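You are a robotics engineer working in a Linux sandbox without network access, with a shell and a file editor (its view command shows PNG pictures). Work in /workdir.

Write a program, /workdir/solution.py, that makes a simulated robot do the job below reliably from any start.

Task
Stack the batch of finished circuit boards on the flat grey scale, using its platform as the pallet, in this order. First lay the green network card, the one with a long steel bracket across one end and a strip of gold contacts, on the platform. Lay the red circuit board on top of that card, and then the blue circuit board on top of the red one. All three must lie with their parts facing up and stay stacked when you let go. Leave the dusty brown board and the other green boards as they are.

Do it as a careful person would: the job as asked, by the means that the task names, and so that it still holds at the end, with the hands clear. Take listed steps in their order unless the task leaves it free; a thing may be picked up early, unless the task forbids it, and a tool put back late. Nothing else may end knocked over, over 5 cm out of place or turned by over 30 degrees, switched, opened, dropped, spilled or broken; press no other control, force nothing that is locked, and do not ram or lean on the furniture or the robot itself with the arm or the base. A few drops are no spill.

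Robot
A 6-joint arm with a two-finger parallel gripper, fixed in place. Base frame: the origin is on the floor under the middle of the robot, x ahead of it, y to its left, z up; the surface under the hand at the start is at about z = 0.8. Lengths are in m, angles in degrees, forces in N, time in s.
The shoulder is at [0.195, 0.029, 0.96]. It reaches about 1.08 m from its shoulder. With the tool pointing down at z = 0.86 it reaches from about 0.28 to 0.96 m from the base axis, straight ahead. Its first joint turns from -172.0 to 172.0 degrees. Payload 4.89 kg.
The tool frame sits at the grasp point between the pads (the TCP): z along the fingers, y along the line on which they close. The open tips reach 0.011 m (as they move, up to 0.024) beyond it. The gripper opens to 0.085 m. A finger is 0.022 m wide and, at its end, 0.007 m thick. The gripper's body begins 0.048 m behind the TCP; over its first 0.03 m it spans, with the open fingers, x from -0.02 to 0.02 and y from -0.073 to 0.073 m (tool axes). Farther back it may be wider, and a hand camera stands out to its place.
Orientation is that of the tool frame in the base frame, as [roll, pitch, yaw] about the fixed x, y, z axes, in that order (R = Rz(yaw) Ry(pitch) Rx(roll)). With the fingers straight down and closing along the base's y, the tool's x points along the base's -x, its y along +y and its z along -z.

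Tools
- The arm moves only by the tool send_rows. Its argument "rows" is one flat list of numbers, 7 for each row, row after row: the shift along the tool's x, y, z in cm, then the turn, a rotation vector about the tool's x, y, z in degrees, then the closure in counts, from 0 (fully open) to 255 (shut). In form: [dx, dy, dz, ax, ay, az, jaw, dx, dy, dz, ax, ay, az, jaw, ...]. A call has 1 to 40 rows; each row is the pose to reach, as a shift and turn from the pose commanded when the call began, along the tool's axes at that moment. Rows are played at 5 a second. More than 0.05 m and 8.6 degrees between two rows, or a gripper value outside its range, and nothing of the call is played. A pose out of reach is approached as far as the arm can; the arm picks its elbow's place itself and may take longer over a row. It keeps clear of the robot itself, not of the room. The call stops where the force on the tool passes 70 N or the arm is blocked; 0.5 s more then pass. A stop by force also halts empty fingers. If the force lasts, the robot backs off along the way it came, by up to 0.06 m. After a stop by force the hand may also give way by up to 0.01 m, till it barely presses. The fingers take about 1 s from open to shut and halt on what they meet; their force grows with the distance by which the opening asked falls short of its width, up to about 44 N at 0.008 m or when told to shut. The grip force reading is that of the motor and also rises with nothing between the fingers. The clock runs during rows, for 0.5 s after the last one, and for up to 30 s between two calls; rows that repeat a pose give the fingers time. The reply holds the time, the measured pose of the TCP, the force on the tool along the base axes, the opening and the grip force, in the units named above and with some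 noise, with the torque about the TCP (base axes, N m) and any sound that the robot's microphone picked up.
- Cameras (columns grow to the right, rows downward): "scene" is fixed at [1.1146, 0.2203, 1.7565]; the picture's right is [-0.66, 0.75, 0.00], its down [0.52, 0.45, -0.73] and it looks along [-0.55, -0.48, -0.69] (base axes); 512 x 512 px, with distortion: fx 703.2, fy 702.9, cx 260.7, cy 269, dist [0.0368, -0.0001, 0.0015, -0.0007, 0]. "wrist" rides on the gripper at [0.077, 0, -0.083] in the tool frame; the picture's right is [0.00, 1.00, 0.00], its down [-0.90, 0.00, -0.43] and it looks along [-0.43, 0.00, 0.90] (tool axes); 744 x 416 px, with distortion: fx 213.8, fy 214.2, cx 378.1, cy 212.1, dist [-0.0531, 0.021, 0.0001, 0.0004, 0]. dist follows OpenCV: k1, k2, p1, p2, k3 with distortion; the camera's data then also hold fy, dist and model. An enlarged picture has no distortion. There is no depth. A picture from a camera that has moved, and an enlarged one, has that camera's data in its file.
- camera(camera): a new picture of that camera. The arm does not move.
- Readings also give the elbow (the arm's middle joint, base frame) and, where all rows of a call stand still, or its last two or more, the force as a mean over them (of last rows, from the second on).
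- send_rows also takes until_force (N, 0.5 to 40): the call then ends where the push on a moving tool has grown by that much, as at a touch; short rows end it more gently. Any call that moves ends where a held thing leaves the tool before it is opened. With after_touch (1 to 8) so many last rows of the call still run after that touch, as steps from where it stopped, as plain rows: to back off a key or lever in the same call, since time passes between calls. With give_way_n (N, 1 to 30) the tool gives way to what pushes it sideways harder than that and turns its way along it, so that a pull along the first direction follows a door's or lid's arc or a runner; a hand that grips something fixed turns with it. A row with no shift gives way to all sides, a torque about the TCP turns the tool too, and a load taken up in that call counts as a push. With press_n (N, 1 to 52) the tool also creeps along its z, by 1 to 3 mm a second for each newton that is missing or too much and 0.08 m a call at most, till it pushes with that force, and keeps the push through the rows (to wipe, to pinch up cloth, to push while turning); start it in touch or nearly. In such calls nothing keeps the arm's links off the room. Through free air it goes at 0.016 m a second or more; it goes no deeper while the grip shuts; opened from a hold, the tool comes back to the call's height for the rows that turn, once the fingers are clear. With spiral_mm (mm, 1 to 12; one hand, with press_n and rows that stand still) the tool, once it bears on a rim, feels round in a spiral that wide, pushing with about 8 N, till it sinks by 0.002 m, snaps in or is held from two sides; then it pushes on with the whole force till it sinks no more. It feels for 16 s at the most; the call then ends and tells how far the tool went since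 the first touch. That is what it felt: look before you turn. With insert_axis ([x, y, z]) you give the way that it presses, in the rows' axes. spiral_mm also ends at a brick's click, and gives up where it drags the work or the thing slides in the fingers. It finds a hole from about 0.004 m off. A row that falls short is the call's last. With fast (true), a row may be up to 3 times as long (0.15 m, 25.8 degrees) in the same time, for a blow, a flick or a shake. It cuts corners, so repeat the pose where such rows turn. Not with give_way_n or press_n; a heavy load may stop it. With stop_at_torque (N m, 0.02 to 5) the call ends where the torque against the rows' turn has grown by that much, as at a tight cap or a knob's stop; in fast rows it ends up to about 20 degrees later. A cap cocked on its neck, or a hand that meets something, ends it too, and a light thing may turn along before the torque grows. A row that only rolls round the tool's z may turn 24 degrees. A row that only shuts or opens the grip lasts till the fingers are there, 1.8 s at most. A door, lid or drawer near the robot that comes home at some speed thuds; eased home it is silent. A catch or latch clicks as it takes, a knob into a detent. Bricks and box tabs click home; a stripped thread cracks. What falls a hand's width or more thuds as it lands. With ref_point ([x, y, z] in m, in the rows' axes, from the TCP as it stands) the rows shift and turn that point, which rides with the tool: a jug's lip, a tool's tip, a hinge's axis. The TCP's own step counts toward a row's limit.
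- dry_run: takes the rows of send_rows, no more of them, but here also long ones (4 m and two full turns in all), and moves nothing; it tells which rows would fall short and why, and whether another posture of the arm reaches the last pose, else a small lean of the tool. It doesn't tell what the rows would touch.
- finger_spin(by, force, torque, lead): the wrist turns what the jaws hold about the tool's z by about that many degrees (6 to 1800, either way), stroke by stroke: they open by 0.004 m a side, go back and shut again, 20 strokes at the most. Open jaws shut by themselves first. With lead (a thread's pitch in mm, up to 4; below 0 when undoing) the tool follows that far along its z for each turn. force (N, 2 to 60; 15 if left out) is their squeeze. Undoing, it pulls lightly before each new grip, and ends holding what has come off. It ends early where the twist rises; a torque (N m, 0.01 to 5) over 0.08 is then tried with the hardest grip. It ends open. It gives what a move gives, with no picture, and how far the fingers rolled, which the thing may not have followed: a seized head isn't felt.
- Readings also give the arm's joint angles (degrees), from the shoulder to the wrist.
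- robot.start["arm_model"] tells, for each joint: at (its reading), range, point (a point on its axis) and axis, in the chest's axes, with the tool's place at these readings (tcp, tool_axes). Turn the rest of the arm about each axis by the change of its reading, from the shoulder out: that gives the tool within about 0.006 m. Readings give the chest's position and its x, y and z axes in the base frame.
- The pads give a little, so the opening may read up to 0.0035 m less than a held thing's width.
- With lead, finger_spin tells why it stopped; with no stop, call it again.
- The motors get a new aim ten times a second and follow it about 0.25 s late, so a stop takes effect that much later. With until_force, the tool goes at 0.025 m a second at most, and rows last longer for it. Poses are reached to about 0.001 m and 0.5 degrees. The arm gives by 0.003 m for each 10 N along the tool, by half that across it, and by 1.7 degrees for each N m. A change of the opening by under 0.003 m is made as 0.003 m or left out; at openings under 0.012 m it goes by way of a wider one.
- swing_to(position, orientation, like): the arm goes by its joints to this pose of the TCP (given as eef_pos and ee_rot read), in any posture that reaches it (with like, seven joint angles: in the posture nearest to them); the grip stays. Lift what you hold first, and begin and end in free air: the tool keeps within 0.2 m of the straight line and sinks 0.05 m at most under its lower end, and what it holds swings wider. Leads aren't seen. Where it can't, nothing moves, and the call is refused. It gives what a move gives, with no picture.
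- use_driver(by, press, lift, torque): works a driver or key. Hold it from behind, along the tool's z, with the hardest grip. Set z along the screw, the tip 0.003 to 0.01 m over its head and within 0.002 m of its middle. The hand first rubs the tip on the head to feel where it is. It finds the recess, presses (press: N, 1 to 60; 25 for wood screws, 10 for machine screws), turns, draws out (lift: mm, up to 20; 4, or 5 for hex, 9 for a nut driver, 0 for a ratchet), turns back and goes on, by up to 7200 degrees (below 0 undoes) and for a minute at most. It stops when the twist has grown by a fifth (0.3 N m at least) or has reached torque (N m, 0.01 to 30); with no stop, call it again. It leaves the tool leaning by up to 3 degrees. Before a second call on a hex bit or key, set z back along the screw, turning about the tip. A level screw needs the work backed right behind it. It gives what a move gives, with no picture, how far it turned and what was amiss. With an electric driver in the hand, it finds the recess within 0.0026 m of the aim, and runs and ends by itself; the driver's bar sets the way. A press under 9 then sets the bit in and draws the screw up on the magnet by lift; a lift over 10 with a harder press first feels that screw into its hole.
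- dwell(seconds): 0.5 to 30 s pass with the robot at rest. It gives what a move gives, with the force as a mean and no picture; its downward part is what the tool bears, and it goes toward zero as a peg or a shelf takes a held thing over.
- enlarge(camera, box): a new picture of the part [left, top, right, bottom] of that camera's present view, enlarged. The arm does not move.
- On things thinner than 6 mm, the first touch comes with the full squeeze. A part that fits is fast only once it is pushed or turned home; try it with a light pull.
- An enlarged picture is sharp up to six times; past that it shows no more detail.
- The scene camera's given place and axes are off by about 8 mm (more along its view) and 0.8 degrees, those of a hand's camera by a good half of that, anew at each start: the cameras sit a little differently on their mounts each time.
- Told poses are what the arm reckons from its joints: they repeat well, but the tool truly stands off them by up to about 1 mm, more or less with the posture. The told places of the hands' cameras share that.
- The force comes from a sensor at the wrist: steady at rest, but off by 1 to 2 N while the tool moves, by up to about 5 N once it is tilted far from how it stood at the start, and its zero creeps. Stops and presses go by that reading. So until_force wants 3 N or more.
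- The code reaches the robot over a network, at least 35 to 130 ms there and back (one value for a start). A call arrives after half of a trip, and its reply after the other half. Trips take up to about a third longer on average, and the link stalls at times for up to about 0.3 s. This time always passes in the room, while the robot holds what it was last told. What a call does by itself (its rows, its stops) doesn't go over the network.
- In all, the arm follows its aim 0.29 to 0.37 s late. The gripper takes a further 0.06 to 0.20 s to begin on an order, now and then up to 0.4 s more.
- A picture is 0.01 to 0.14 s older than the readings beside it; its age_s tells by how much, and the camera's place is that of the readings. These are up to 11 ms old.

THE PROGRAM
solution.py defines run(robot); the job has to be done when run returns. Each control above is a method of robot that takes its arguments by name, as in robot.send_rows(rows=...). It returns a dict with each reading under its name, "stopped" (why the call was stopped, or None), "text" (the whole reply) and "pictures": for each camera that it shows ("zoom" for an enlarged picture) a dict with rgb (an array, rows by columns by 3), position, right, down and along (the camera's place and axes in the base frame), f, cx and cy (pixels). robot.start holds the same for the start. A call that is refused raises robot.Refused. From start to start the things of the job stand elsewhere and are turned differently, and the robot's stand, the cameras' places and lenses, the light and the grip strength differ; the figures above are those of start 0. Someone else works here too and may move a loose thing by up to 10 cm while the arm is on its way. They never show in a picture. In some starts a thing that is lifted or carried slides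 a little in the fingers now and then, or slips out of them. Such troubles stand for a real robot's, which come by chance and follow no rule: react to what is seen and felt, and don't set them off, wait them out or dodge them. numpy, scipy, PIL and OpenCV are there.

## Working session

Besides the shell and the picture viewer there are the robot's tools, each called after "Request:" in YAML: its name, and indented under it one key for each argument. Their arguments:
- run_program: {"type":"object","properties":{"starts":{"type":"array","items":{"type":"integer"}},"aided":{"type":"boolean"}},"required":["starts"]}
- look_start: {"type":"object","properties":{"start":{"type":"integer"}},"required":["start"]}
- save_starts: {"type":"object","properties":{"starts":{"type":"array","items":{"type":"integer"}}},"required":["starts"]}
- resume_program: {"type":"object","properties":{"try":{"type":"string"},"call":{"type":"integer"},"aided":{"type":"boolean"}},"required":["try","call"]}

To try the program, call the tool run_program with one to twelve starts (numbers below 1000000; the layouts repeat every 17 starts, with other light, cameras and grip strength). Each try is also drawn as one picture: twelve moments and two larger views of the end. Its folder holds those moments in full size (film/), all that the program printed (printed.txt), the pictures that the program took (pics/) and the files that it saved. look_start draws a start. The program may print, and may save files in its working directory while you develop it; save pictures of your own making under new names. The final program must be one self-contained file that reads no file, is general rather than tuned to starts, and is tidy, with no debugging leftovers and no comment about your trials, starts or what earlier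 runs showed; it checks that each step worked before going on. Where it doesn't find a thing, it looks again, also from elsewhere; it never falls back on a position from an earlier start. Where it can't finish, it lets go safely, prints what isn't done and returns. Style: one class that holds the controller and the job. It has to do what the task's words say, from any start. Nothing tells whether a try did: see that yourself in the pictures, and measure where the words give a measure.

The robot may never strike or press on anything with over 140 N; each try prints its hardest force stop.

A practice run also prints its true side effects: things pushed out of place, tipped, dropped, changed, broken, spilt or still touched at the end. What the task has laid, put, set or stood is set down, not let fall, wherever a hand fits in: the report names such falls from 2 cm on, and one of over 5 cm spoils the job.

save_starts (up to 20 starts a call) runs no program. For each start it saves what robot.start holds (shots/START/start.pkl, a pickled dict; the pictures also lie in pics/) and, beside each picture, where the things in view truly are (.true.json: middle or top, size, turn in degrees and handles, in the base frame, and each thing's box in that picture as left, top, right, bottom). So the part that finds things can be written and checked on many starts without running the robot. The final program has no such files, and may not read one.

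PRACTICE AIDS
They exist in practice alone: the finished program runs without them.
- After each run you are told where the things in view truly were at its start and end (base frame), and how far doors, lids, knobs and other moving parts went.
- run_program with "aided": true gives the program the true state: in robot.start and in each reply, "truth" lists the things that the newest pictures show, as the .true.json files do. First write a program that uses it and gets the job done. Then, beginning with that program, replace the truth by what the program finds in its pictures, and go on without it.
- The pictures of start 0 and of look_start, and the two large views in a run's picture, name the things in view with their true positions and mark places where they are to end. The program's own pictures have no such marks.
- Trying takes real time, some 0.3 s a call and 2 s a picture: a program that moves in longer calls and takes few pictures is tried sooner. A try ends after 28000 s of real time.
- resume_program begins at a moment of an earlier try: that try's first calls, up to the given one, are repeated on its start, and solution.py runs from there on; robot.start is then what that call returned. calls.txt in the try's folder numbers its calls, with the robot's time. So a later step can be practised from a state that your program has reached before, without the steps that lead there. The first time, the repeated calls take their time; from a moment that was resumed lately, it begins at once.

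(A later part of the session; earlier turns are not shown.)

Request:
run_program:
  starts: [34,35,36,37,40,42,43,48]
  aided: true

```text
start 34: the program ran to its end; ended at 340 s after 160 calls; force stops 0; side effects: none; picture: runs/023_start34/film.png
truly, at the start (base frame, m): network card middle [0.82, -0.385, 0.811], turned -137.0 degrees; parts scale pan top [0.494, -0.239, 0.818], turned -135.0 degrees; donor board middle [0.177, -0.592, 0.805], turned 74.0 degrees; blue circuit board middle [0.447, -0.721, 0.805], turned 131.0 degrees; aa battery middle [0.338, -0.667, 0.807], turned -45.0 degrees; aa battery middle [0.358, -0.647, 0.807], turned -45.0 degrees; aa battery middle [0.377, -0.627, 0.807], turned -45.0 degrees; board with two cracked joints middle [0.279, -0.753, 0.805], turned -131.0 degrees; cell tester load key middle [0.431, -0.585, 0.828], slid to -0.0 (shut 0.0, open 0.002); solder reel middle [0.184, -0.799, 0.812], turned -127.0 degrees; cell contact slider middle [0.453, -0.537, 0.839], slid to 0.0 (shut 0.0, open 0.007); cell tester middle [0.456, -0.576, 0.821], turned -135.0 degrees; brass tip cleaner middle [0.136, -0.85, 0.81], turned -135.0 degrees; brown circuit board middle [0.354, -0.827, 0.805], turned -135.0 degrees; soldering iron middle [0.192, -0.904, 0.842], turned -135.0 degrees; iron stand middle [0.198, -0.898, 0.825], turned -135.0 degrees
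truly, at the end (base frame, m): network card middle [0.492, -0.246, 0.827], turned 46.0 degrees; parts scale pan top [0.494, -0.239, 0.818], turned -135.0 degrees; donor board middle [0.486, -0.224, 0.836], turned -45.0 degrees; blue circuit board middle [0.486, -0.225, 0.846], turned 135.0 degrees; parts scale middle [0.481, -0.226, 0.809], turned -135.0 degrees; parts scale tare button middle [0.381, -0.204, 0.819], slid to -0.0 (shut 0.0, open 0.002); tin signal modulator middle [0.661, -0.368, 0.813], turned -143.0 degrees; red wire middle [0.646, -0.388, 0.803]; orange wire middle [0.652, -0.392, 0.805]; 20-pin memory chip marked 006 middle [0.71, -0.285, 0.805], turned -147.0 degrees; blue wire middle [0.643, -0.404, 0.804]; 20-pin memory chip marked 005 middle [0.717, -0.293, 0.805], turned -157.0 degrees; black wire middle [0.657, -0.405, 0.807]; black wire middle [0.65, -0.414, 0.808]; 16-pin memory chip middle [0.724, -0.306, 0.805], turned -143.0 degrees; slot cover middle [0.72, -0.336, 0.805], turned -104.0 degrees
truly, parts that move: cell tester load key slides from 0 (shut) to 2 (open) mm: -0 at the start, -0 to -0 on the way, -0 at the end; cell contact slider slides from 0 (shut) to 7 (open) mm: 0 at the start, 0 to 0 on the way, 0 at the end; parts scale tare button slides from 0 (shut) to 2 (open) mm: -0 at the start, -0 to -0 on the way, -0 at the end; board preheater power switch slides from 0 (shut) to 12 (open) mm: 0 at the start, 0 to 0 on the way, 0 at the end; sprung cell contact slides from 0 (shut) to 4 (open) mm: -0 at the start, -0 to -0 on the way, -0 at the end; fume fan power switch slides from 0 (shut) to 12 (open) mm: 0 at the start, 0 to 0 on the way, 0 at the end; fan rotor turns from 0 (shut) to 360 (open) degrees: -0 at the start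, -0 to -0 on the way, -0 at the end

start 35: the program ran to its end; ended at 405 s after 207 calls; force stops 0; side effects: none; picture: runs/023_start35/film.png
truly, at the start (base frame, m): network card middle [0.785, -0.42, 0.811], turned -137.0 degrees; parts scale pan top [0.458, -0.274, 0.818], turned -135.0 degrees; donor board middle [0.173, -0.436, 0.805], turned 49.0 degrees; blue circuit board middle [0.407, -0.75, 0.805], turned 141.0 degrees; parts scale middle [0.445, -0.262, 0.809], turned -135.0 degrees; parts scale tare button middle [0.346, -0.24, 0.819], slid to -0.0 (shut 0.0, open 0.002); tin signal modulator middle [0.626, -0.403, 0.813], turned -143.0 degrees; 20-pin memory chip marked 006 middle [0.675, -0.32, 0.805], turned -147.0 degrees; red wire middle [0.611, -0.423, 0.803]; orange wire middle [0.617, -0.428, 0.805]; 20-pin memory chip marked 005 middle [0.682, -0.329, 0.805], turned -157.0 degrees; blue wire middle [0.608, -0.439, 0.804]; black wire middle [0.622, -0.44, 0.807]; 16-pin memory chip middle [0.689, -0.341, 0.805], turned -143.0 degrees; black wire middle [0.614, -0.45, 0.808]; edge connector adapter middle [0.708, -0.281, 0.804], turned -140.0 degrees
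truly, at the end (base frame, m): network card middle [0.457, -0.284, 0.827], turned 45.0 degrees; parts scale pan top [0.458, -0.274, 0.818], turned -135.0 degrees; donor board middle [0.451, -0.263, 0.836], turned -45.0 degrees; blue circuit board middle [0.451, -0.264, 0.846], turned 135.0 degrees; parts scale middle [0.445, -0.262, 0.809], turned -135.0 degrees; parts scale tare button middle [0.346, -0.24, 0.819], slid to -0.0 (shut 0.0, open 0.002); tin signal modulator middle [0.626, -0.403, 0.813], turned -143.0 degrees; red wire middle [0.611, -0.423, 0.803]; orange wire middle [0.617, -0.428, 0.805]; blue wire middle [0.608, -0.439, 0.804]; 20-pin memory chip marked 006 middle [0.675, -0.32, 0.805], turned -147.0 degrees; black wire middle [0.622, -0.44, 0.807]; black wire middle [0.614, -0.45, 0.808]; 20-pin memory chip marked 005 middle [0.682, -0.329, 0.805], turned -157.0 degrees; 16-pin memory chip middle [0.689, -0.341, 0.805], turned -143.0 degrees; slot cover middle [0.685, -0.371, 0.805], turned -104.0 degrees
truly, parts that move: parts scale tare button slides from 0 (shut) to 2 (open) mm: -0 at the start, -0 to -0 on the way, -0 at the end; cell contact slider slides from 0 (shut) to 7 (open) mm: 0 at the start, 0 to 0 on the way, 0 at the end; cell tester load key slides from 0 (shut) to 2 (open) mm: -0 at the start, -0 to -0 on the way, -0 at the end; board preheater power switch slides from 0 (shut) to 12 (open) mm: 0 at the start, 0 to 0 on the way, 0 at the end; sprung cell contact slides from 0 (shut) to 4 (open) mm: -0 at the start, -0 to -0 on the way, -0 at the end; fume fan power switch slides from 0 (shut) to 12 (open) mm: 0 at the start, 0 to 0 on the way, 0 at the end

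start 36: the program ran to its end; ended at 501 s after 173 calls; force stops 0; side effects: flux board on the floor; picture: runs/023_start36/film.png
truly, at the start (base frame, m): network card middle [0.82, -0.385, 0.811], turned -137.0 degrees; parts scale pan top [0.494, -0.239, 0.818], turned -135.0 degrees; donor board middle [0.126, -0.508, 0.805], turned 63.0 degrees; blue circuit board middle [0.428, -0.745, 0.805], turned 158.0 degrees; cell contact slider middle [0.453, -0.537, 0.839], slid to 0.0 (shut 0.0, open 0.007); cell tester load key middle [0.431, -0.585, 0.828], slid to -0.0 (shut 0.0, open 0.002); cell tester middle [0.456, -0.576, 0.821], turned -135.0 degrees; aa battery middle [0.377, -0.627, 0.807], turned -45.0 degrees; aa battery middle [0.358, -0.647, 0.807], turned -45.0 degrees; aa battery middle [0.338, -0.667, 0.807], turned -45.0 degrees; parts scale tare button middle [0.381, -0.204, 0.819], slid to -0.0 (shut 0.0, open 0.002); parts scale middle [0.481, -0.226, 0.809], turned -135.0 degrees; used cell box middle [0.543, -0.653, 0.821], turned -135.0 degrees; board with two cracked joints middle [0.279, -0.753, 0.805], turned -131.0 degrees; blue wire middle [0.643, -0.404, 0.804]; black wire middle [0.65, -0.414, 0.808]
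truly, at the end (base frame, m): network card middle [0.493, -0.245, 0.827], turned 46.0 degrees; parts scale pan top [0.494, -0.239, 0.818], turned -135.0 degrees; donor board middle [0.485, -0.224, 0.836], turned -44.0 degrees; parts scale tare button middle [0.381, -0.204, 0.819], slid to -0.0 (shut 0.0, open 0.002); parts scale middle [0.481, -0.226, 0.809], turned -135.0 degrees; cell contact slider middle [0.453, -0.537, 0.839], slid to 0.0 (shut 0.0, open 0.007); cell tester load key middle [0.431, -0.585, 0.828], slid to -0.0 (shut 0.0, open 0.002); cell tester middle [0.456, -0.576, 0.821], turned -135.0 degrees; aa battery middle [0.377, -0.627, 0.807], turned -45.0 degrees; aa battery middle [0.358, -0.647, 0.807], turned -45.0 degrees; blue wire middle [0.643, -0.404, 0.804]; red wire middle [0.647, -0.388, 0.803]; orange wire middle [0.652, -0.392, 0.805]; tin signal modulator middle [0.661, -0.368, 0.813], turned -143.0 degrees; black wire middle [0.65, -0.414, 0.808]; black wire middle [0.657, -0.404, 0.807]
truly, parts that move: cell contact slider slides from 0 (shut) to 7 (open) mm: 0 at the start, 0 to 0 on the way, 0 at the end; cell tester load key slides from 0 (shut) to 2 (open) mm: -0 at the start, -0 to -0 on the way, -0 at the end; parts scale tare button slides from 0 (shut) to 2 (open) mm: -0 at the start, -0 to -0 on the way, -0 at the end; board preheater power switch slides from 0 (shut) to 12 (open) mm: 0 at the start, 0 to 0 on the way, 0 at the end; sprung cell contact slides from 0 (shut) to 4 (open) mm: -0 at the start, -0 to -0 on the way, -0 at the end; fume fan power switch slides from 0 (shut) to 12 (open) mm: 0 at the start, 0 to 0 on the way, 0 at the end

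start 37: the program ran to its end; ended at 324 s after 153 calls; force stops 0; side effects: none; picture: runs/023_start37/film.png
truly, at the start (base frame, m): network card middle [0.82, -0.385, 0.811], turned -137.0 degrees; parts scale pan top [0.494, -0.239, 0.818], turned -135.0 degrees; donor board middle [0.268, -0.373, 0.805], turned 137.0 degrees; blue circuit board middle [0.424, -0.717, 0.805], turned 156.0 degrees; aa battery middle [0.358, -0.647, 0.807], turned -45.0 degrees; aa battery middle [0.338, -0.667, 0.807], turned -45.0 degrees; aa battery middle [0.377, -0.627, 0.807], turned -45.0 degrees; cell contact slider middle [0.453, -0.537, 0.839], slid to 0.0 (shut 0.0, open 0.007); cell tester load key middle [0.431, -0.585, 0.828], slid to -0.0 (shut 0.0, open 0.002); cell tester middle [0.456, -0.576, 0.821], turned -135.0 degrees; board with two cracked joints middle [0.279, -0.753, 0.805], turned -131.0 degrees; solder reel middle [0.184, -0.799, 0.812], turned -127.0 degrees; parts scale tare button middle [0.381, -0.204, 0.819], slid to -0.0 (shut 0.0, open 0.002)
truly, at the end (base frame, m): network card middle [0.493, -0.245, 0.827], turned 45.0 degrees; parts scale pan top [0.494, -0.239, 0.818], turned -135.0 degrees; donor board middle [0.488, -0.225, 0.836], turned -45.0 degrees; blue circuit board middle [0.488, -0.224, 0.846], turned 134.0 degrees; parts scale middle [0.481, -0.226, 0.809], turned -135.0 degrees; parts scale tare button middle [0.381, -0.204, 0.819], slid to -0.0 (shut 0.0, open 0.002); tin signal modulator middle [0.661, -0.368, 0.813], turned -143.0 degrees; red wire middle [0.647, -0.388, 0.803]; 20-pin memory chip marked 006 middle [0.71, -0.285, 0.805], turned -147.0 degrees; orange wire middle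 [0.652, -0.392, 0.805]; blue wire middle [0.643, -0.404, 0.804]; 20-pin memory chip marked 005 middle [0.717, -0.293, 0.805], turned -157.0 degrees; black wire middle [0.657, -0.404, 0.807]; black wire middle [0.65, -0.414, 0.808]; 16-pin memory chip middle [0.724, -0.305, 0.805], turned -143.0 degrees; slot cover middle [0.72, -0.335, 0.805], turned -104.0 degrees
truly, parts that move: cell contact slider slides from 0 (shut) to 7 (open) mm: 0 at the start, 0 to 0 on the way, 0 at the end; cell tester load key slides from 0 (shut) to 2 (open) mm: -0 at the start, -0 to -0 on the way, -0 at the end; parts scale tare button slides from 0 (shut) to 2 (open) mm: -0 at the start, -0 to -0 on the way, -0 at the end; board preheater power switch slides from 0 (shut) to 12 (open) mm: 0 at the start, 0 to 0 on the way, 0 at the end; fan rotor turns from 0 (shut) to 360 (open) degrees: -0 at the start, -0 to -0 on the way, -0 at the end; sprung cell contact slides from 0 (shut) to 4 (open) mm: -0 at the start, -0 to -0 on the way, -0 at the end; fume fan power switch slides from 0 (shut) to 12 (open) mm: 0 at the start, 0 to 0 on the way, 0 at the end

start 40: the program ran to its end; ended at 331 s after 156 calls; force stops 0; side effects: none; picture: runs/023_start40/film.png
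truly, at the start (base frame, m): network card middle [0.785, -0.42, 0.811], turned -137.0 degrees; parts scale pan top [0.458, -0.274, 0.818], turned -135.0 degrees; donor board middle [0.286, -0.541, 0.805], turned -71.0 degrees; blue circuit board middle [0.39, -0.778, 0.805], turned -34.0 degrees; aa battery middle [0.303, -0.702, 0.807], turned -45.0 degrees; aa battery middle [0.322, -0.682, 0.807], turned -45.0 degrees; aa battery middle [0.342, -0.662, 0.807], turned -45.0 degrees; cell contact slider middle [0.418, -0.572, 0.839], slid to 0.0 (shut 0.0, open 0.007); cell tester load key middle [0.395, -0.62, 0.828], slid to -0.0 (shut 0.0, open 0.002); parts scale tare button middle [0.346, -0.24, 0.819], slid to -0.0 (shut 0.0, open 0.002); cell tester middle [0.421, -0.612, 0.821], turned -135.0 degrees; board with two cracked joints middle [0.244, -0.788, 0.805], turned -131.0 degrees; solder reel middle [0.149, -0.834, 0.812], turned -127.0 degrees
truly, at the end (base frame, m): network card middle [0.458, -0.276, 0.827], turned 45.0 degrees; parts scale pan top [0.458, -0.274, 0.818], turned -135.0 degrees; donor board middle [0.451, -0.255, 0.836], turned -46.0 degrees; blue circuit board middle [0.452, -0.255, 0.846], turned 134.0 degrees; parts scale middle [0.446, -0.262, 0.809], turned -135.0 degrees; parts scale tare button middle [0.346, -0.24, 0.819], slid to -0.0 (shut 0.0, open 0.002); tin signal modulator middle [0.626, -0.403, 0.813], turned -143.0 degrees; red wire middle [0.611, -0.423, 0.803]; 20-pin memory chip marked 006 middle [0.675, -0.32, 0.805], turned -147.0 degrees; orange wire middle [0.617, -0.428, 0.805]; blue wire middle [0.608, -0.439, 0.804]; 20-pin memory chip marked 005 middle [0.682, -0.329, 0.805], turned -157.0 degrees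; black wire middle [0.622, -0.44, 0.807]; black wire middle [0.614, -0.45, 0.808]; 16-pin memory chip middle [0.689, -0.341, 0.805], turned -143.0 degrees; slot cover middle [0.685, -0.371, 0.805], turned -104.0 degrees
truly, parts that move: cell contact slider slides from 0 (shut) to 7 (open) mm: 0 at the start, 0 to 0 on the way, 0 at the end; cell tester load key slides from 0 (shut) to 2 (open) mm: -0 at the start, -0 to -0 on the way, -0 at the end; parts scale tare button slides from 0 (shut) to 2 (open) mm: -0 at the start, -0 to -0 on the way, -0 at the end; board preheater power switch slides from 0 (shut) to 12 (open) mm: 0 at the start, 0 to 0 on the way, 0 at the end; sprung cell contact slides from 0 (shut) to 4 (open) mm: -0 at the start, -0 to -0 on the way, -0 at the end; fume fan power switch slides from 0 (shut) to 12 (open) mm: 0 at the start, 0 to 0 on the way, 0 at the end

start 42: the program ran to its end; ended at 350 s after 157 calls; force stops 0; side effects: none; picture: runs/023_start42/film.png
truly, at the start (base frame, m): network card middle [0.82, -0.385, 0.811], turned -137.0 degrees; parts scale pan top [0.494, -0.239, 0.818], turned -135.0 degrees; donor board middle [0.253, -0.402, 0.805], turned -157.0 degrees; blue circuit board middle [0.608, -0.569, 0.805], turned 146.0 degrees; cell contact slider middle [0.453, -0.537, 0.839], slid to 0.0 (shut 0.0, open 0.007); cell tester load key middle [0.431, -0.585, 0.828], slid to -0.0 (shut 0.0, open 0.002); cell tester middle [0.456, -0.576, 0.821], turned -135.0 degrees; blue wire middle [0.643, -0.404, 0.804]; black wire middle [0.65, -0.414, 0.808]; red wire middle [0.647, -0.388, 0.803]; black wire middle [0.657, -0.404, 0.807]; orange wire middle [0.652, -0.392, 0.805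]; tin signal modulator middle [0.661, -0.368, 0.813], turned -143.0 degrees; parts scale middle [0.481, -0.226, 0.809], turned -135.0 degrees; aa battery middle [0.377, -0.627, 0.807], turned -45.0 degrees; used cell box middle [0.543, -0.653, 0.821], turned -135.0 degrees
truly, at the end (base frame, m): network card middle [0.493, -0.248, 0.827], turned 46.0 degrees; parts scale pan top [0.494, -0.239, 0.818], turned -135.0 degrees; donor board middle [0.487, -0.229, 0.836], turned -44.0 degrees; blue circuit board middle [0.487, -0.228, 0.846], turned 136.0 degrees; parts scale middle [0.481, -0.226, 0.809], turned -135.0 degrees; parts scale tare button middle [0.381, -0.204, 0.819], slid to -0.0 (shut 0.0, open 0.002); tin signal modulator middle [0.661, -0.368, 0.813], turned -143.0 degrees; red wire middle [0.647, -0.388, 0.803]; orange wire middle [0.652, -0.392, 0.805]; 20-pin memory chip marked 006 middle [0.71, -0.285, 0.805], turned -147.0 degrees; blue wire middle [0.643, -0.404, 0.804]; black wire middle [0.657, -0.404, 0.807]; 20-pin memory chip marked 005 middle [0.717, -0.293, 0.805], turned -157.0 degrees; black wire middle [0.65, -0.414, 0.808]; 16-pin memory chip middle [0.724, -0.305, 0.805], turned -143.0 degrees; slot cover middle [0.72, -0.335, 0.805], turned -104.0 degrees
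truly, parts that move: cell contact slider slides from 0 (shut) to 7 (open) mm: 0 at the start, 0 to 0 on the way, 0 at the end; cell tester load key slides from 0 (shut) to 2 (open) mm: -0 at the start, -0 to -0 on the way, -0 at the end; parts scale tare button slides from 0 (shut) to 2 (open) mm: -0 at the start, -0 to -0 on the way, -0 at the end; board preheater power switch slides from 0 (shut) to 12 (open) mm: 0 at the start, 0 to 0 on the way, 0 at the end; sprung cell contact slides from 0 (shut) to 4 (open) mm: -0 at the start, -0 to -0 on the way, -0 at the end

start 43: the program ran to its end; ended at 389 s after 207 calls; force stops 0; side effects: none; picture: runs/023_start43/film.png
truly, at the start (base frame, m): network card middle [0.82, -0.314, 0.811], turned -137.0 degrees; parts scale pan top [0.494, -0.168, 0.818], turned -135.0 degrees; donor board middle [0.282, -0.452, 0.805], turned 9.0 degrees; blue circuit board middle [0.435, -0.668, 0.805], turned -135.0 degrees; solder reel middle [0.184, -0.728, 0.812], turned -127.0 degrees; board with two cracked joints middle [0.279, -0.682, 0.805], turned -131.0 degrees; aa battery middle [0.338, -0.596, 0.807], turned -45.0 degrees; brass tip cleaner middle [0.136, -0.779, 0.81], turned -135.0 degrees; aa battery middle [0.358, -0.576, 0.807], turned -45.0 degrees; aa battery middle [0.377, -0.556, 0.807], turned -45.0 degrees; soldering iron middle [0.192, -0.833, 0.842], turned -135.0 degrees; iron stand middle [0.198, -0.827, 0.825], turned -135.0 degrees; cell tester load key middle [0.431, -0.514, 0.828], slid to -0.0 (shut 0.0, open 0.002); cell contact slider middle [0.453, -0.466, 0.839], slid to 0.0 (shut 0.0, open 0.007); brown circuit board middle [0.354, -0.757, 0.805],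 turned -135.0 degrees; cell tester middle [0.456, -0.505, 0.821], turned -135.0 degrees
truly, at the end (base frame, m): network card middle [0.492, -0.175, 0.827], turned 45.0 degrees; parts scale pan top [0.494, -0.168, 0.818], turned -135.0 degrees; donor board middle [0.486, -0.154, 0.836], turned -45.0 degrees; blue circuit board middle [0.484, -0.157, 0.846], turned 134.0 degrees; parts scale middle [0.481, -0.155, 0.809], turned -135.0 degrees; parts scale tare button middle [0.381, -0.134, 0.819], slid to -0.0 (shut 0.0, open 0.002); tin signal modulator middle [0.661, -0.297, 0.813], turned -143.0 degrees; red wire middle [0.647, -0.317, 0.803]; orange wire middle [0.652, -0.321, 0.805]; 20-pin memory chip marked 006 middle [0.71, -0.214, 0.805], turned -147.0 degrees; blue wire middle [0.643, -0.333, 0.804]; 20-pin memory chip marked 005 middle [0.717, -0.223, 0.805], turned -157.0 degrees; black wire middle [0.657, -0.334, 0.807]; black wire middle [0.65, -0.343, 0.808]; 16-pin memory chip middle [0.724, -0.235, 0.805], turned -143.0 degrees; slot cover middle [0.72, -0.265, 0.805], turned -104.0 degrees
truly, parts that move: cell tester load key slides from 0 (shut) to 2 (open) mm: -0 at the start, -0 to -0 on the way, -0 at the end; cell contact slider slides from 0 (shut) to 7 (open) mm: 0 at the start, 0 to 0 on the way, 0 at the end; fan rotor turns from 0 (shut) to 360 (open) degrees: -0 at the start, -0 to -0 on the way, -0 at the end; fume fan power switch slides from 0 (shut) to 12 (open) mm: 0 at the start, 0 to 0 on the way, 0 at the end; board preheater power switch slides from 0 (shut) to 12 (open) mm: 0 at the start, 0 to 0 on the way, 0 at the end; sprung cell contact slides from 0 (shut) to 4 (open) mm: -0 at the start, -0 to -0 on the way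, -0 at the end; parts scale tare button slides from 0 (shut) to 2 (open) mm: -0 at the start, -0 to -0 on the way, -0 at the end

start 48: the program ran to its end; ended at 352 s after 180 calls; force stops 0; side effects: none; picture: runs/023_start48/film.png
truly, at the start (base frame, m): network card middle [0.785, -0.42, 0.811], turned -137.0 degrees; parts scale pan top [0.458, -0.274, 0.818], turned -135.0 degrees; donor board middle [0.326, -0.354, 0.805], turned -51.0 degrees; blue circuit board middle [0.4, -0.774, 0.805], turned -135.0 degrees; cell contact slider middle [0.418, -0.572, 0.839], slid to 0.0 (shut 0.0, open 0.007); cell tester load key middle [0.395, -0.62, 0.828], slid to -0.0 (shut 0.0, open 0.002); cell tester middle [0.421, -0.612, 0.821], turned -135.0 degrees; aa battery middle [0.342, -0.662, 0.807], turned -45.0 degrees; aa battery middle [0.322, -0.682, 0.807], turned -45.0 degrees; aa battery middle [0.302, -0.702, 0.807], turned -45.0 degrees; used cell box middle [0.508, -0.689, 0.821], turned -135.0 degrees; black wire middle [0.614, -0.45, 0.808]; blue wire middle [0.608, -0.439, 0.804]; red wire middle [0.611, -0.423, 0.803]; black wire middle [0.622, -0.44, 0.807]; parts scale middle [0.445, -0.262, 0.809], turned -135.0 degrees
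truly, at the end (base frame, m): network card middle [0.457, -0.281, 0.827], turned 45.0 degrees; parts scale pan top [0.458, -0.274, 0.818], turned -135.0 degrees; donor board middle [0.451, -0.26, 0.836], turned -45.0 degrees; blue circuit board middle [0.451, -0.26, 0.846], turned 135.0 degrees; parts scale middle [0.445, -0.262, 0.809], turned -135.0 degrees; parts scale tare button middle [0.346, -0.24, 0.819], slid to -0.0 (shut 0.0, open 0.002); tin signal modulator middle [0.626, -0.403, 0.813], turned -143.0 degrees; red wire middle [0.611, -0.423, 0.803]; orange wire middle [0.617, -0.428, 0.805]; 20-pin memory chip marked 006 middle [0.675, -0.32, 0.805], turned -147.0 degrees; blue wire middle [0.608, -0.439, 0.804]; 20-pin memory chip marked 005 middle [0.682, -0.329, 0.805], turned -157.0 degrees; black wire middle [0.622, -0.44, 0.807]; black wire middle [0.614, -0.45, 0.808]; 16-pin memory chip middle [0.689, -0.341, 0.805], turned -143.0 degrees; slot cover middle [0.685, -0.371, 0.805], turned -104.0 degrees
truly, parts that move: cell contact slider slides from 0 (shut) to 7 (open) mm: 0 at the start, 0 to 0 on the way, 0 at the end; cell tester load key slides from 0 (shut) to 2 (open) mm: -0 at the start, -0 to -0 on the way, -0 at the end; parts scale tare button slides from 0 (shut) to 2 (open) mm: -0 at the start, -0 to -0 on the way, -0 at the end; board preheater power switch slides from 0 (shut) to 12 (open) mm: 0 at the start, 0 to 0 on the way, 0 at the end; sprung cell contact slides from 0 (shut) to 4 (open) mm: -0 at the start, -0 to -0 on the way, -0 at the end; fume fan power switch slides from 0 (shut) to 12 (open) mm: 0 at the start, 0 to 0 on the way, 0 at the end
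```

```bash
cd /workdir && dev/sum 023 | grep -v "rows.*measured one\|hand change\|slipped\| cal "
```

```text
== 023_start34
 83.5 c19 pick_up network card
 95.6 c28 >> SABOTAGE network card [45. 14.]
117.7 c41 pick_up network card
149.1 c66 >> The network card lies on the scale.
175.3 c68 pick_up red board
187.8 c77 >> SABOTAGE red board [15. 86.]
209.2 c88 match red v88 1 0.02 1.00 (548.9 -183.1 804.1 y-10.8 t4.3) dT(-12.1 -41.1 y34.2; z814 t16)
209.2 c88 match red v88 4 0.80 1.00 (560.6 -142.6 811.7 y-45.1 t15.5) dT(-0.4 -0.6 y-0.1; z814 t16)
215.0 c90 match red v90 1 0.82 1.00 (560.6 -142.8 811.8 y-45.1 t15.7) dT(-0.4 -0.8 y-0.1; z814 t16)
215.0 c90 pick_up red board
220.6 c94 match red v94 1 0.82 0.78 (560.5 -142.6 811.2 y-45.1 t15.6) dT(-0.5 -0.6 y-0.1; z814 t16)
225.6 c98 match red v98 1 0.82 0.74 (560.7 -142.7 811.6 y-44.9 t15.5) dT(-0.3 -0.7 y0.1; z814 t16)
227.8 c100 match red v100 1 0.82 0.74 (560.0 -142.7 871.8 y-44.8 t15.5) dT(-1.0 -0.7 y0.2; z874 t16)
242.6 c112 >> The red board lies on the network card.
265.6 c114 pick_up blue board
277.4 c123 >> SABOTAGE blue board [-4. 30.]
304.0 c135 match blue v135 1 0.02 1.00 (487.3 -211.5 800.9 y110.6 t2.2) dT(-67.7 -67.5 y-17.4; z816 t16)
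304.0 c135 match blue v135 4 0.82 1.00 (553.9 -144.5 813.0 y127.6 t15.6) dT(-1.1 -0.5 y-0.4; z816 t16)
309.6 c137 match blue v137 1 0.84 1.00 (559.0 -140.7 812.0 y133.6 t15.5) dT(-1.0 -0.7 y-0.4; z814 t16)
309.6 c137 pick_up blue board
315.5 c141 match blue v141 1 0.85 0.56 (559.3 -140.3 811.2 y133.8 t15.4) dT(-0.7 -0.3 y-0.2; z814 t16)
320.6 c145 match blue v145 1 0.83 0.49 (559.4 -140.5 811.1 y133.6 t15.8) dT(-0.6 -0.5 y-0.4; z814 t16)
322.9 c147 match blue v147 1 0.83 0.49 (559.1 -140.4 871.5 y133.6 t16.5) dT(-0.9 -0.4 y-0.4; z875 t16)
337.7 c159 >> The blue board lies on the red board.
339.8 c160 cpu 104
== 023_start35
 76.9 c18 pick_up network card
 89.7 c27 >> SABOTAGE network card [-6. 33.]
114.3 c40 pick_up network card
147.6 c65 >> The network card lies on the scale.
172.0 c67 pick_up red board
184.6 c76 >> SABOTAGE red board [-12. -0.]
198.8 c86 match red v86 1 0.72 0.97 (435.3 -255.5 830.7 y-8.5 t3.5) dT(-0.7 0.5 y-0.5; z836 t8)
198.8 c86 pick_up red board
204.7 c90 match red v90 1 0.75 0.80 (435.5 -255.7 832.8 y-8.8 t4.3) dT(-0.5 0.3 y-0.8; z836 t8)
210.4 c94 match red v94 1 0.76 0.78 (435.6 -255.2 833.8 y-9.8 t4.8) dT(-0.4 0.8 y-0.8; z836 t8)
212.7 c96 match red v96 1 0.75 0.78 (435.8 -255.1 869.7 y-9.5 t6.0) dT(-0.2 0.9 y-0.5; z873 t7)
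217.0 c98 match red v98 1 0.81 0.78 (388.5 -376.9 872.0 y-45.2 t5.6) dT(-0.5 0.1 y-0.2; z875 t6)
220.2 c100 match red v100 1 0.81 0.79 (450.7 -263.2 872.3 y-45.2 t5.8) dT(-0.3 -0.2 y-0.2; z875 t6)
221.9 c102 match red v102 1 0.81 0.79 (450.3 -263.6 838.2 y-45.8 t5.9) dT(0.3 0.4 y0.2; z841 t6)
230.2 c108 >> The red board lies on the network card.
253.8 c110 pick_up blue board
266.2 c119 >> SABOTAGE blue board [-17. 19.]
294.2 c131 match blue v131 1 0.01 1.00 (440.9 -240.4 813.5 y166.7 t3.4) dT(-58.1 -80.4 y22.7; z816 t16)
294.2 c131 match blue v131 4 0.83 0.98 (497.5 -161.0 813.9 y143.9 t16.2) dT(-1.5 -1.0 y-0.1; z816 t16)
300.1 c133 match blue v133 1 0.84 1.00 (502.1 -155.0 812.3 y136.5 t15.9) dT(-0.9 -1.0 y-0.5; z814 t16)
300.1 c133 pick_up blue board
306.4 c137 match blue v137 1 0.84 0.61 (502.0 -154.4 811.2 y136.7 t15.9) dT(-1.0 -0.4 y-0.3; z814 t16)
312.3 c141 match blue v141 1 0.83 0.52 (502.1 -154.5 811.1 y136.3 t15.9) dT(-0.9 -0.5 y0.3; z814 t16)
314.4 c143 match blue v143 1 0.83 0.52 (502.1 -154.8 847.3 y136.2 t16.0) dT(-0.9 -0.8 y0.2; z851 t16)
317.6 c145 match red v145 1 -0.05 1.00 (457.2 -266.0 835.5 y-46.1 t3.4) dT(-1.8 -18.0 y-6.1; z834 t13)
317.6 c145 >> The red board needs another look.
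317.6 c145 park
336.0 c159 match red v159 1 -0.01 1.00 (451.3 -269.8 841.2 y-50.2 t1.6) dT(-7.7 -21.8 y-10.2; z834 t13)
336.0 c159 match red v159 4 0.83 1.00 (458.2 -249.2 831.4 y-39.8 t12.9) dT(-0.8 -1.2 y0.2; z834 t13)
336.0 c159 pick_up red board
345.1 c163 match red v163 1 0.82 0.81 (458.3 -248.9 831.4 y-39.8 t13.0) dT(-0.7 -0.9 y0.2; z834 t13)
350.5 c167 match red v167 1 0.82 0.78 (457.8 -248.7 831.6 y-39.7 t13.0) dT(-1.2 -0.7 y0.3; z834 t13)
352.5 c169 match red v169 1 0.82 0.78 (457.6 -248.6 871.8 y-39.7 t12.7) dT(-0.4 -0.6 y0.3; z874 t13)
369.0 c181 >> The red board lies on the network card.
371.8 c183 pick_up blue board
402.8 c206 >> The blue board lies on the red board.
405.2 c207 cpu 105
== 023_start36
 78.6 c18 pick_up network card
 92.1 c27 >> SABOTAGE network card [ 60. -32.]
113.6 c39 pick_up network card
145.7 c63 >> The network card lies on the scale.
171.5 c65 pick_up red board
178.0 c69 match red v69 1 -0.10 0.84 (124.3 -499.5 802.8 y63.7 t0.2) dT(40.3 65.5 y2.7; z805 t0)
182.9 c72 match red v72 1 -0.03 1.00 (123.2 -504.1 802.2 y60.7 t0.6) dT(39.2 60.9 y-0.3; z805 t0)
188.7 c74 pick_up red board
202.3 c83 >> SABOTAGE red board [74. 72.]
224.1 c94 match red v94 1 0.09 1.00 (594.1 -222.7 799.2 y-96.4 t1.0) dT(-21.9 -13.7 y-45.4; z816 t19)
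224.1 c94 match red v94 4 0.79 1.00 (616.0 -209.3 813.6 y-51.2 t17.0) dT(-0.0 -0.3 y-0.2; z816 t19)
230.7 c96 match red v96 1 0.82 1.00 (615.9 -209.2 813.6 y-51.2 t18.1) dT(-0.1 -0.2 y-0.2; z816 t19)
230.7 c96 pick_up red board
237.0 c100 match red v100 1 0.81 0.85 (615.9 -209.4 813.6 y-51.1 t18.2) dT(-0.1 -0.4 y-0.1; z816 t19)
242.5 c104 match red v104 1 0.81 0.81 (616.0 -209.4 813.5 y-51.1 t18.4) dT(0.0 -0.4 y-0.1; z816 t19)
244.8 c106 match red v106 1 0.80 0.81 (615.8 -209.4 871.7 y-51.2 t18.4) dT(-0.2 -0.4 y-0.2; z874 t19)
261.3 c118 >> The red board lies on the network card.
284.8 c120 pick_up blue board
297.9 c129 >> SABOTAGE blue board [-37. -3.]
316.5 c137 rows 3 z897.8 F -0.15 gap 0.0149 THUD 
319.3 c140 match blue v140 1 0.05 1.00 (455.6 -201.0 808.6 y125.7 t3.4) dT(171.6 39.0 y16.7; z4 t177)
319.3 c140 match blue v140 4 0.18 0.99 (363.3 -247.9 854.5 y-33.7 t14.6) dT(79.3 -7.9 y-142.7; z4 t177)
325.3 c142 match blue v142 4 0.17 1.00 (654.7 -144.1 807.7 y-48.0 t10.4) dT(370.7 95.9 y-157.0; z4 t177)
335.6 c144 match blue v144 4 0.20 0.85 (392.7 -321.9 817.1 y-48.8 t15.6) dT(108.7 -81.9 y-157.8; z4 t177)
348.4 c146 match blue v146 4 0.14 1.00 (484.6 -415.4 831.9 y-67.2 t5.2) dT(200.6 -175.4 y-176.2; z4 t177)
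358.9 c148 match blue v148 4 0.15 0.89 (379.4 -661.5 795.0 y143.0 t7.3) dT(95.4 -421.5 y34.0; z4 t177)
369.5 c150 match blue v150 4 0.22 1.00 (333.4 -672.4 850.5 y33.7 t10.7) dT(49.4 -432.4 y-75.3; z4 t177)
380.7 c152 match blue v152 4 0.17 1.00 (352.0 -655.4 803.0 y-30.9 t9.8) dT(68.0 -415.4 y-139.9; z4 t177)
392.0 c154 match blue v154 4 0.15 1.00 (663.2 -161.4 820.6 y-56.5 t8.2) dT(379.2 78.6 y-165.5; z4 t177)
402.3 c156 match blue v156 4 0.14 1.00 (486.5 -436.8 809.0 y-64.6 t4.3) dT(202.5 -196.8 y-173.6; z4 t177)
413.1 c158 match blue v158 4 0.17 1.00 (561.9 -527.6 832.3 y174.4 t4.0) dT(277.9 -287.6 y65.4; z4 t177)
425.3 c160 match blue v160 4 0.16 1.00 (380.7 -646.8 800.1 y-134.4 t22.0) dT(96.7 -406.8 y116.6; z4 t177)
437.4 c162 match blue v162 4 0.16 1.00 (513.9 -440.7 837.0 y-57.0 t16.5) dT(229.9 -200.7 y-166.0; z4 t177)
449.1 c164 match blue v164 4 0.18 1.00 (387.1 -853.1 850.1 y-29.6 t8.2) dT(103.1 -613.1 y-138.6; z4 t177)
460.0 c166 match blue v166 4 0.15 1.00 (332.6 -670.4 836.3 y102.0 t5.0) dT(48.6 -430.4 y-7.0; z4 t177)
469.6 c168 match blue v168 4 0.19 1.00 (292.1 -634.6 839.3 y40.6 t4.5) dT(8.1 -394.6 y-68.4; z4 t177)
481.8 c170 match blue v170 4 0.16 1.00 (658.9 -141.2 815.4 y-54.9 t15.6) dT(374.9 98.8 y-163.9; z4 t177)
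491.6 c172 match blue v172 4 0.16 1.00 (150.9 -503.5 839.9 y136.3 t12.6) dT(-133.1 -263.5 y27.3; z4 t177)
491.6 c172 >> Stopping: the blue board is nowhere to be seen with its face up.
500.5 c173 >> Not done: the blue board is not on the red board.
500.5 c173 cpu 225
== 023_start37
 78.4 c18 pick_up network card
 91.3 c27 >> SABOTAGE network card [50. 1.]
109.3 c39 pick_up network card
140.4 c63 >> The network card lies on the scale.
170.3 c66 pick_up red board
183.1 c75 >> SABOTAGE red board [ -0. -62.]
198.3 c85 pick_up red board
227.8 c107 >> The red board lies on the network card.
251.6 c109 pick_up blue board
264.1 c118 >> SABOTAGE blue board [-39. 97.]
290.7 c130 match blue v130 1 0.84 1.00 (527.7 -124.2 815.7 y95.0 t13.6) dT(-0.3 0.8 y-0.0; z818 t13)
290.7 c130 pick_up blue board
297.1 c134 match blue v134 1 0.83 0.61 (528.3 -124.2 814.8 y95.3 t13.5) dT(0.3 0.8 y0.3; z818 t13)
302.6 c138 match blue v138 1 0.83 0.54 (529.1 -124.1 814.6 y95.9 t13.5) dT(0.1 0.9 y-0.1; z818 t14)
304.9 c140 match blue v140 1 0.83 0.54 (529.0 -123.7 871.4 y95.8 t13.5) dT(-0.0 0.3 y-0.2; z875 t14)
321.5 c152 >> The blue board lies on the red board.
323.9 c153 cpu 97
== 023_start40
 77.9 c18 match netw v18 1 0.80 1.00 (784.4 -423.6 805.6 y-47.3 t3.9) dT(-0.6 -3.6 y-0.3; z811 t0)
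 77.9 c18 pick_up network card
 91.0 c27 >> SABOTAGE network card [59. 36.]
109.5 c39 pick_up network card
143.0 c64 >> The network card lies on the scale.
168.0 c66 pick_up red board
181.1 c75 >> SABOTAGE red board [13. 49.]
202.3 c86 match red v86 1 0.84 0.93 (490.4 -242.1 831.2 y-21.5 t14.4) dT(0.4 -2.1 y-0.5; z834 t14)
202.3 c86 pick_up red board
208.5 c90 match red v90 1 0.81 0.79 (490.5 -241.9 831.2 y-21.4 t14.4) dT(0.5 -1.9 y-0.4; z834 t14)
213.8 c94 match red v94 1 0.81 0.74 (490.4 -241.8 831.4 y-21.3 t14.6) dT(0.4 -2.8 y-0.3; z834 t14)
215.9 c96 match red v96 1 0.81 0.74 (490.8 -241.7 871.4 y-21.2 t14.7) dT(0.8 -2.7 y-0.2; z874 t14)
232.9 c108 >> The red board lies on the network card.
259.2 c111 pick_up blue board
272.1 c120 >> SABOTAGE blue board [-20. -31.]
293.0 c131 match blue v131 1 0.11 1.00 (407.0 -270.8 805.0 y117.1 t2.8) dT(26.0 17.2 y-16.9; z823 t0)
297.6 c133 pick_up blue board
328.8 c155 >> The blue board lies on the red board.
331.2 c156 cpu 98
== 023_start42
 82.9 c19 pick_up network card
 96.0 c28 >> SABOTAGE network card [-13. -74.]
121.1 c41 pick_up network card
154.0 c65 >> The network card lies on the scale.
181.8 c68 pick_up red board
194.6 c77 >> SABOTAGE red board [ 87. -64.]
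210.1 c87 match red v87 1 0.01 1.00 (507.3 -320.3 812.8 y-39.2 t4.1) dT(29.3 34.7 y-15.2; z824 t36)
210.1 c87 match red v87 4 0.27 0.99 (477.1 -358.6 842.7 y-21.6 t20.4) dT(-0.9 -3.6 y2.4; z824 t36)
217.3 c89 match red v89 4 0.36 1.00 (479.4 -354.1 820.2 y-27.6 t27.2) dT(1.4 0.9 y-3.6; z824 t36)
227.7 c91 match red v91 1 0.79 1.00 (479.4 -353.9 822.4 y-23.8 t35.7) dT(1.4 1.1 y0.2; z824 t36)
227.7 c91 pick_up red board
234.4 c95 match red v95 1 0.75 0.83 (479.2 -354.2 822.6 y-24.0 t35.5) dT(1.2 0.8 y0.0; z824 t36)
240.0 c99 match red v99 1 0.75 0.79 (479.3 -353.7 823.1 y-24.6 t35.4) dT(1.3 1.3 y-0.6; z825 t36)
242.3 c101 match red v101 1 0.75 0.79 (479.1 -353.4 872.7 y-24.7 t35.3) dT(1.1 0.6 y-0.7; z874 t36)
259.1 c113 >> The red board lies on the network card.
282.1 c115 pick_up blue board
295.2 c124 >> SABOTAGE blue board [26. 83.]
313.4 c134 match blue v134 1 -0.10 1.00 (552.1 -185.6 802.4 y142.3 t2.9) dT(-25.9 -23.6 y7.3; z814 t17)
313.4 c134 match blue v134 4 0.83 1.00 (577.6 -162.9 812.4 y134.9 t16.3) dT(-0.4 -0.9 y-0.1; z814 t17)
313.4 c134 pick_up blue board
323.2 c138 match blue v138 1 0.85 0.64 (579.1 -161.4 811.3 y135.1 t16.3) dT(0.1 -0.4 y0.1; z814 t16)
329.1 c142 match blue v142 1 0.85 0.59 (579.1 -161.4 811.2 y134.0 t16.2) dT(0.1 -0.4 y-0.0; z814 t16)
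331.6 c144 match blue v144 1 0.85 0.59 (578.3 -161.2 871.4 y133.8 t16.5) dT(-0.7 -1.2 y-0.2; z875 t16)
347.2 c156 >> The blue board lies on the red board.
349.5 c157 cpu 111
== 023_start43
 75.6 c17 pick_up network card
 88.6 c26 >> SABOTAGE network card [-16. 2.]
107.3 c38 pick_up network card
137.5 c63 >> The network card lies on the scale.
162.7 c65 pick_up red board
174.7 c74 >> SABOTAGE red board [46. -6.]
190.4 c84 match red v84 1 0.82 0.90 (507.2 -195.4 836.1 y-48.1 t6.7) dT(1.2 -0.4 y-0.1; z838 t8)
190.4 c84 pick_up red board
196.3 c88 match red v88 1 0.80 0.75 (507.0 -195.7 835.5 y-48.0 t4.5) dT(1.0 -0.7 y0.0; z838 t8)
223.2 c108 >> The red board lies on the network card.
246.4 c110 pick_up blue board
258.7 c119 >> SABOTAGE blue board [-35. 32.]
284.6 c131 match blue v131 1 0.07 1.00 (478.7 -101.2 808.3 y128.4 t2.1) dT(-38.3 -52.2 y15.4; z819 t16)
284.6 c131 match blue v131 4 0.82 1.00 (517.1 -51.0 816.9 y112.9 t16.1) dT(0.1 -2.0 y-0.1; z819 t16)
289.9 c133 match blue v133 1 0.84 1.00 (517.1 -50.6 816.8 y112.7 t16.8) dT(0.1 -1.6 y-0.3; z819 t16)
289.9 c133 pick_up blue board
296.0 c137 match blue v137 1 0.85 0.59 (517.4 -50.4 816.0 y113.1 t16.5) dT(0.4 -1.4 y0.1; z819 t16)
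301.4 c141 match blue v141 1 0.84 0.52 (517.5 -50.0 815.5 y113.2 t16.2) dT(0.5 -1.0 y0.2; z819 t16)
303.5 c143 match blue v143 1 0.83 0.52 (517.5 -50.1 871.0 y113.1 t16.0) dT(0.5 -1.1 y0.1; z874 t16)
307.0 c145 match red v145 1 -0.04 1.00 (494.7 -155.9 835.1 y-44.7 t2.9) dT(0.7 -18.9 y-7.7; z834 t13)
307.0 c145 >> The red board needs another look.
307.0 c145 park
323.9 c159 match red v159 1 -0.01 0.99 (487.9 -159.4 842.2 y-50.0 t2.3) dT(-6.1 -22.4 y-13.0; z834 t13)
323.9 c159 match red v159 4 0.83 1.00 (494.9 -138.6 831.5 y-37.5 t13.1) dT(0.9 -1.6 y-0.5; z834 t13)
323.9 c159 pick_up red board
332.6 c163 match red v163 1 0.83 0.76 (495.0 -138.4 831.8 y-37.3 t13.2) dT(1.0 -1.4 y-0.3; z834 t13)
337.6 c167 match red v167 1 0.83 0.71 (496.1 -137.8 831.6 y-37.9 t13.1) dT(0.1 -1.8 y0.1; z834 t13)
339.5 c169 match red v169 1 0.82 0.71 (496.6 -138.5 871.8 y-37.8 t12.9) dT(0.6 -1.5 y0.2; z874 t13)
355.4 c181 >> The red board lies on the network card.
357.9 c183 pick_up blue board
386.8 c206 >> The blue board lies on the red board.
389.0 c207 cpu 107
== 023_start48
 75.8 c18 pick_up network card
 88.2 c27 >> SABOTAGE network card [44. -2.]
107.7 c39 pick_up network card
137.6 c63 >> The network card lies on the scale.
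162.4 c65 pick_up red board
167.9 c69 match red v69 1 0.01 0.82 (330.2 -354.4 801.8 y-44.0 t0.1) dT(44.2 57.6 y8.0; z805 t0)
171.6 c72 match red v72 1 0.02 1.00 (327.5 -360.7 800.9 y-52.6 t6.5) dT(41.5 51.3 y-0.6; z805 t0)
177.7 c74 pick_up red board
189.6 c83 >> SABOTAGE red board [17. 33.]
209.3 c94 match red v94 1 0.82 0.97 (482.1 -249.2 830.2 y-42.0 t15.9) dT(-0.9 -0.2 y0.0; z833 t17)
209.3 c94 pick_up red board
215.4 c98 match red v98 1 0.82 0.82 (482.2 -248.9 829.9 y-42.0 t16.2) dT(-0.8 0.1 y0.0; z833 t17)
220.5 c102 match red v102 1 0.82 0.77 (482.7 -249.1 829.8 y-41.9 t16.0) dT(-0.3 -0.1 y0.1; z833 t16)
222.5 c104 match red v104 1 0.82 0.77 (482.6 -248.8 871.5 y-41.9 t15.8) dT(-0.4 0.2 y0.1; z875 t16)
238.7 c116 >> The red board lies on the network card.
261.5 c118 pick_up blue board
273.9 c127 >> SABOTAGE blue board [ 39. -97.]
284.2 c135 match blue v135 1 -0.09 1.00 (300.3 -787.4 807.0 y-149.2 t2.2) dT(-42.7 -3.4 y-7.2; z811 t7)
284.2 c135 match blue v135 4 0.82 0.84 (342.1 -782.6 808.0 y-142.3 t5.8) dT(-0.9 1.4 y-0.3; z811 t7)
289.4 c137 match blue v137 1 0.83 1.00 (342.0 -782.6 808.4 y-142.4 t6.5) dT(-1.0 1.4 y-0.4; z811 t7)
289.4 c137 pick_up blue board
295.1 c141 match blue v141 1 0.82 0.61 (342.3 -782.1 808.2 y-142.8 t1.7) dT(-0.7 1.9 y-0.8; z811 t7)
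300.2 c145 match blue v145 1 0.82 0.54 (341.7 -781.3 808.2 y-143.0 t1.7) dT(-0.3 1.7 y-1.0; z811 t7)
302.1 c147 match blue v147 1 0.83 0.56 (341.3 -781.4 847.0 y-142.5 t5.6) dT(-0.7 1.6 y-0.5; z850 t7)
314.7 c154 match blue v154 1 -0.04 1.00 (348.9 -435.6 810.1 y145.2 t2.6) dT(24.9 24.4 y-1.8; z805 t0)
319.3 c156 pick_up blue board
339.4 c171 match blue v171 1 0.84 0.54 (451.5 -258.6 870.1 y132.4 t2.8) dT(-0.5 0.4 y0.4; z873 t4)
341.1 c173 match blue v173 1 0.84 0.54 (451.4 -260.4 849.5 y134.9 t3.4) dT(0.4 0.6 y-0.1; z852 t4)
349.5 c179 >> The blue board lies on the red board.
351.8 c180 cpu 106
```

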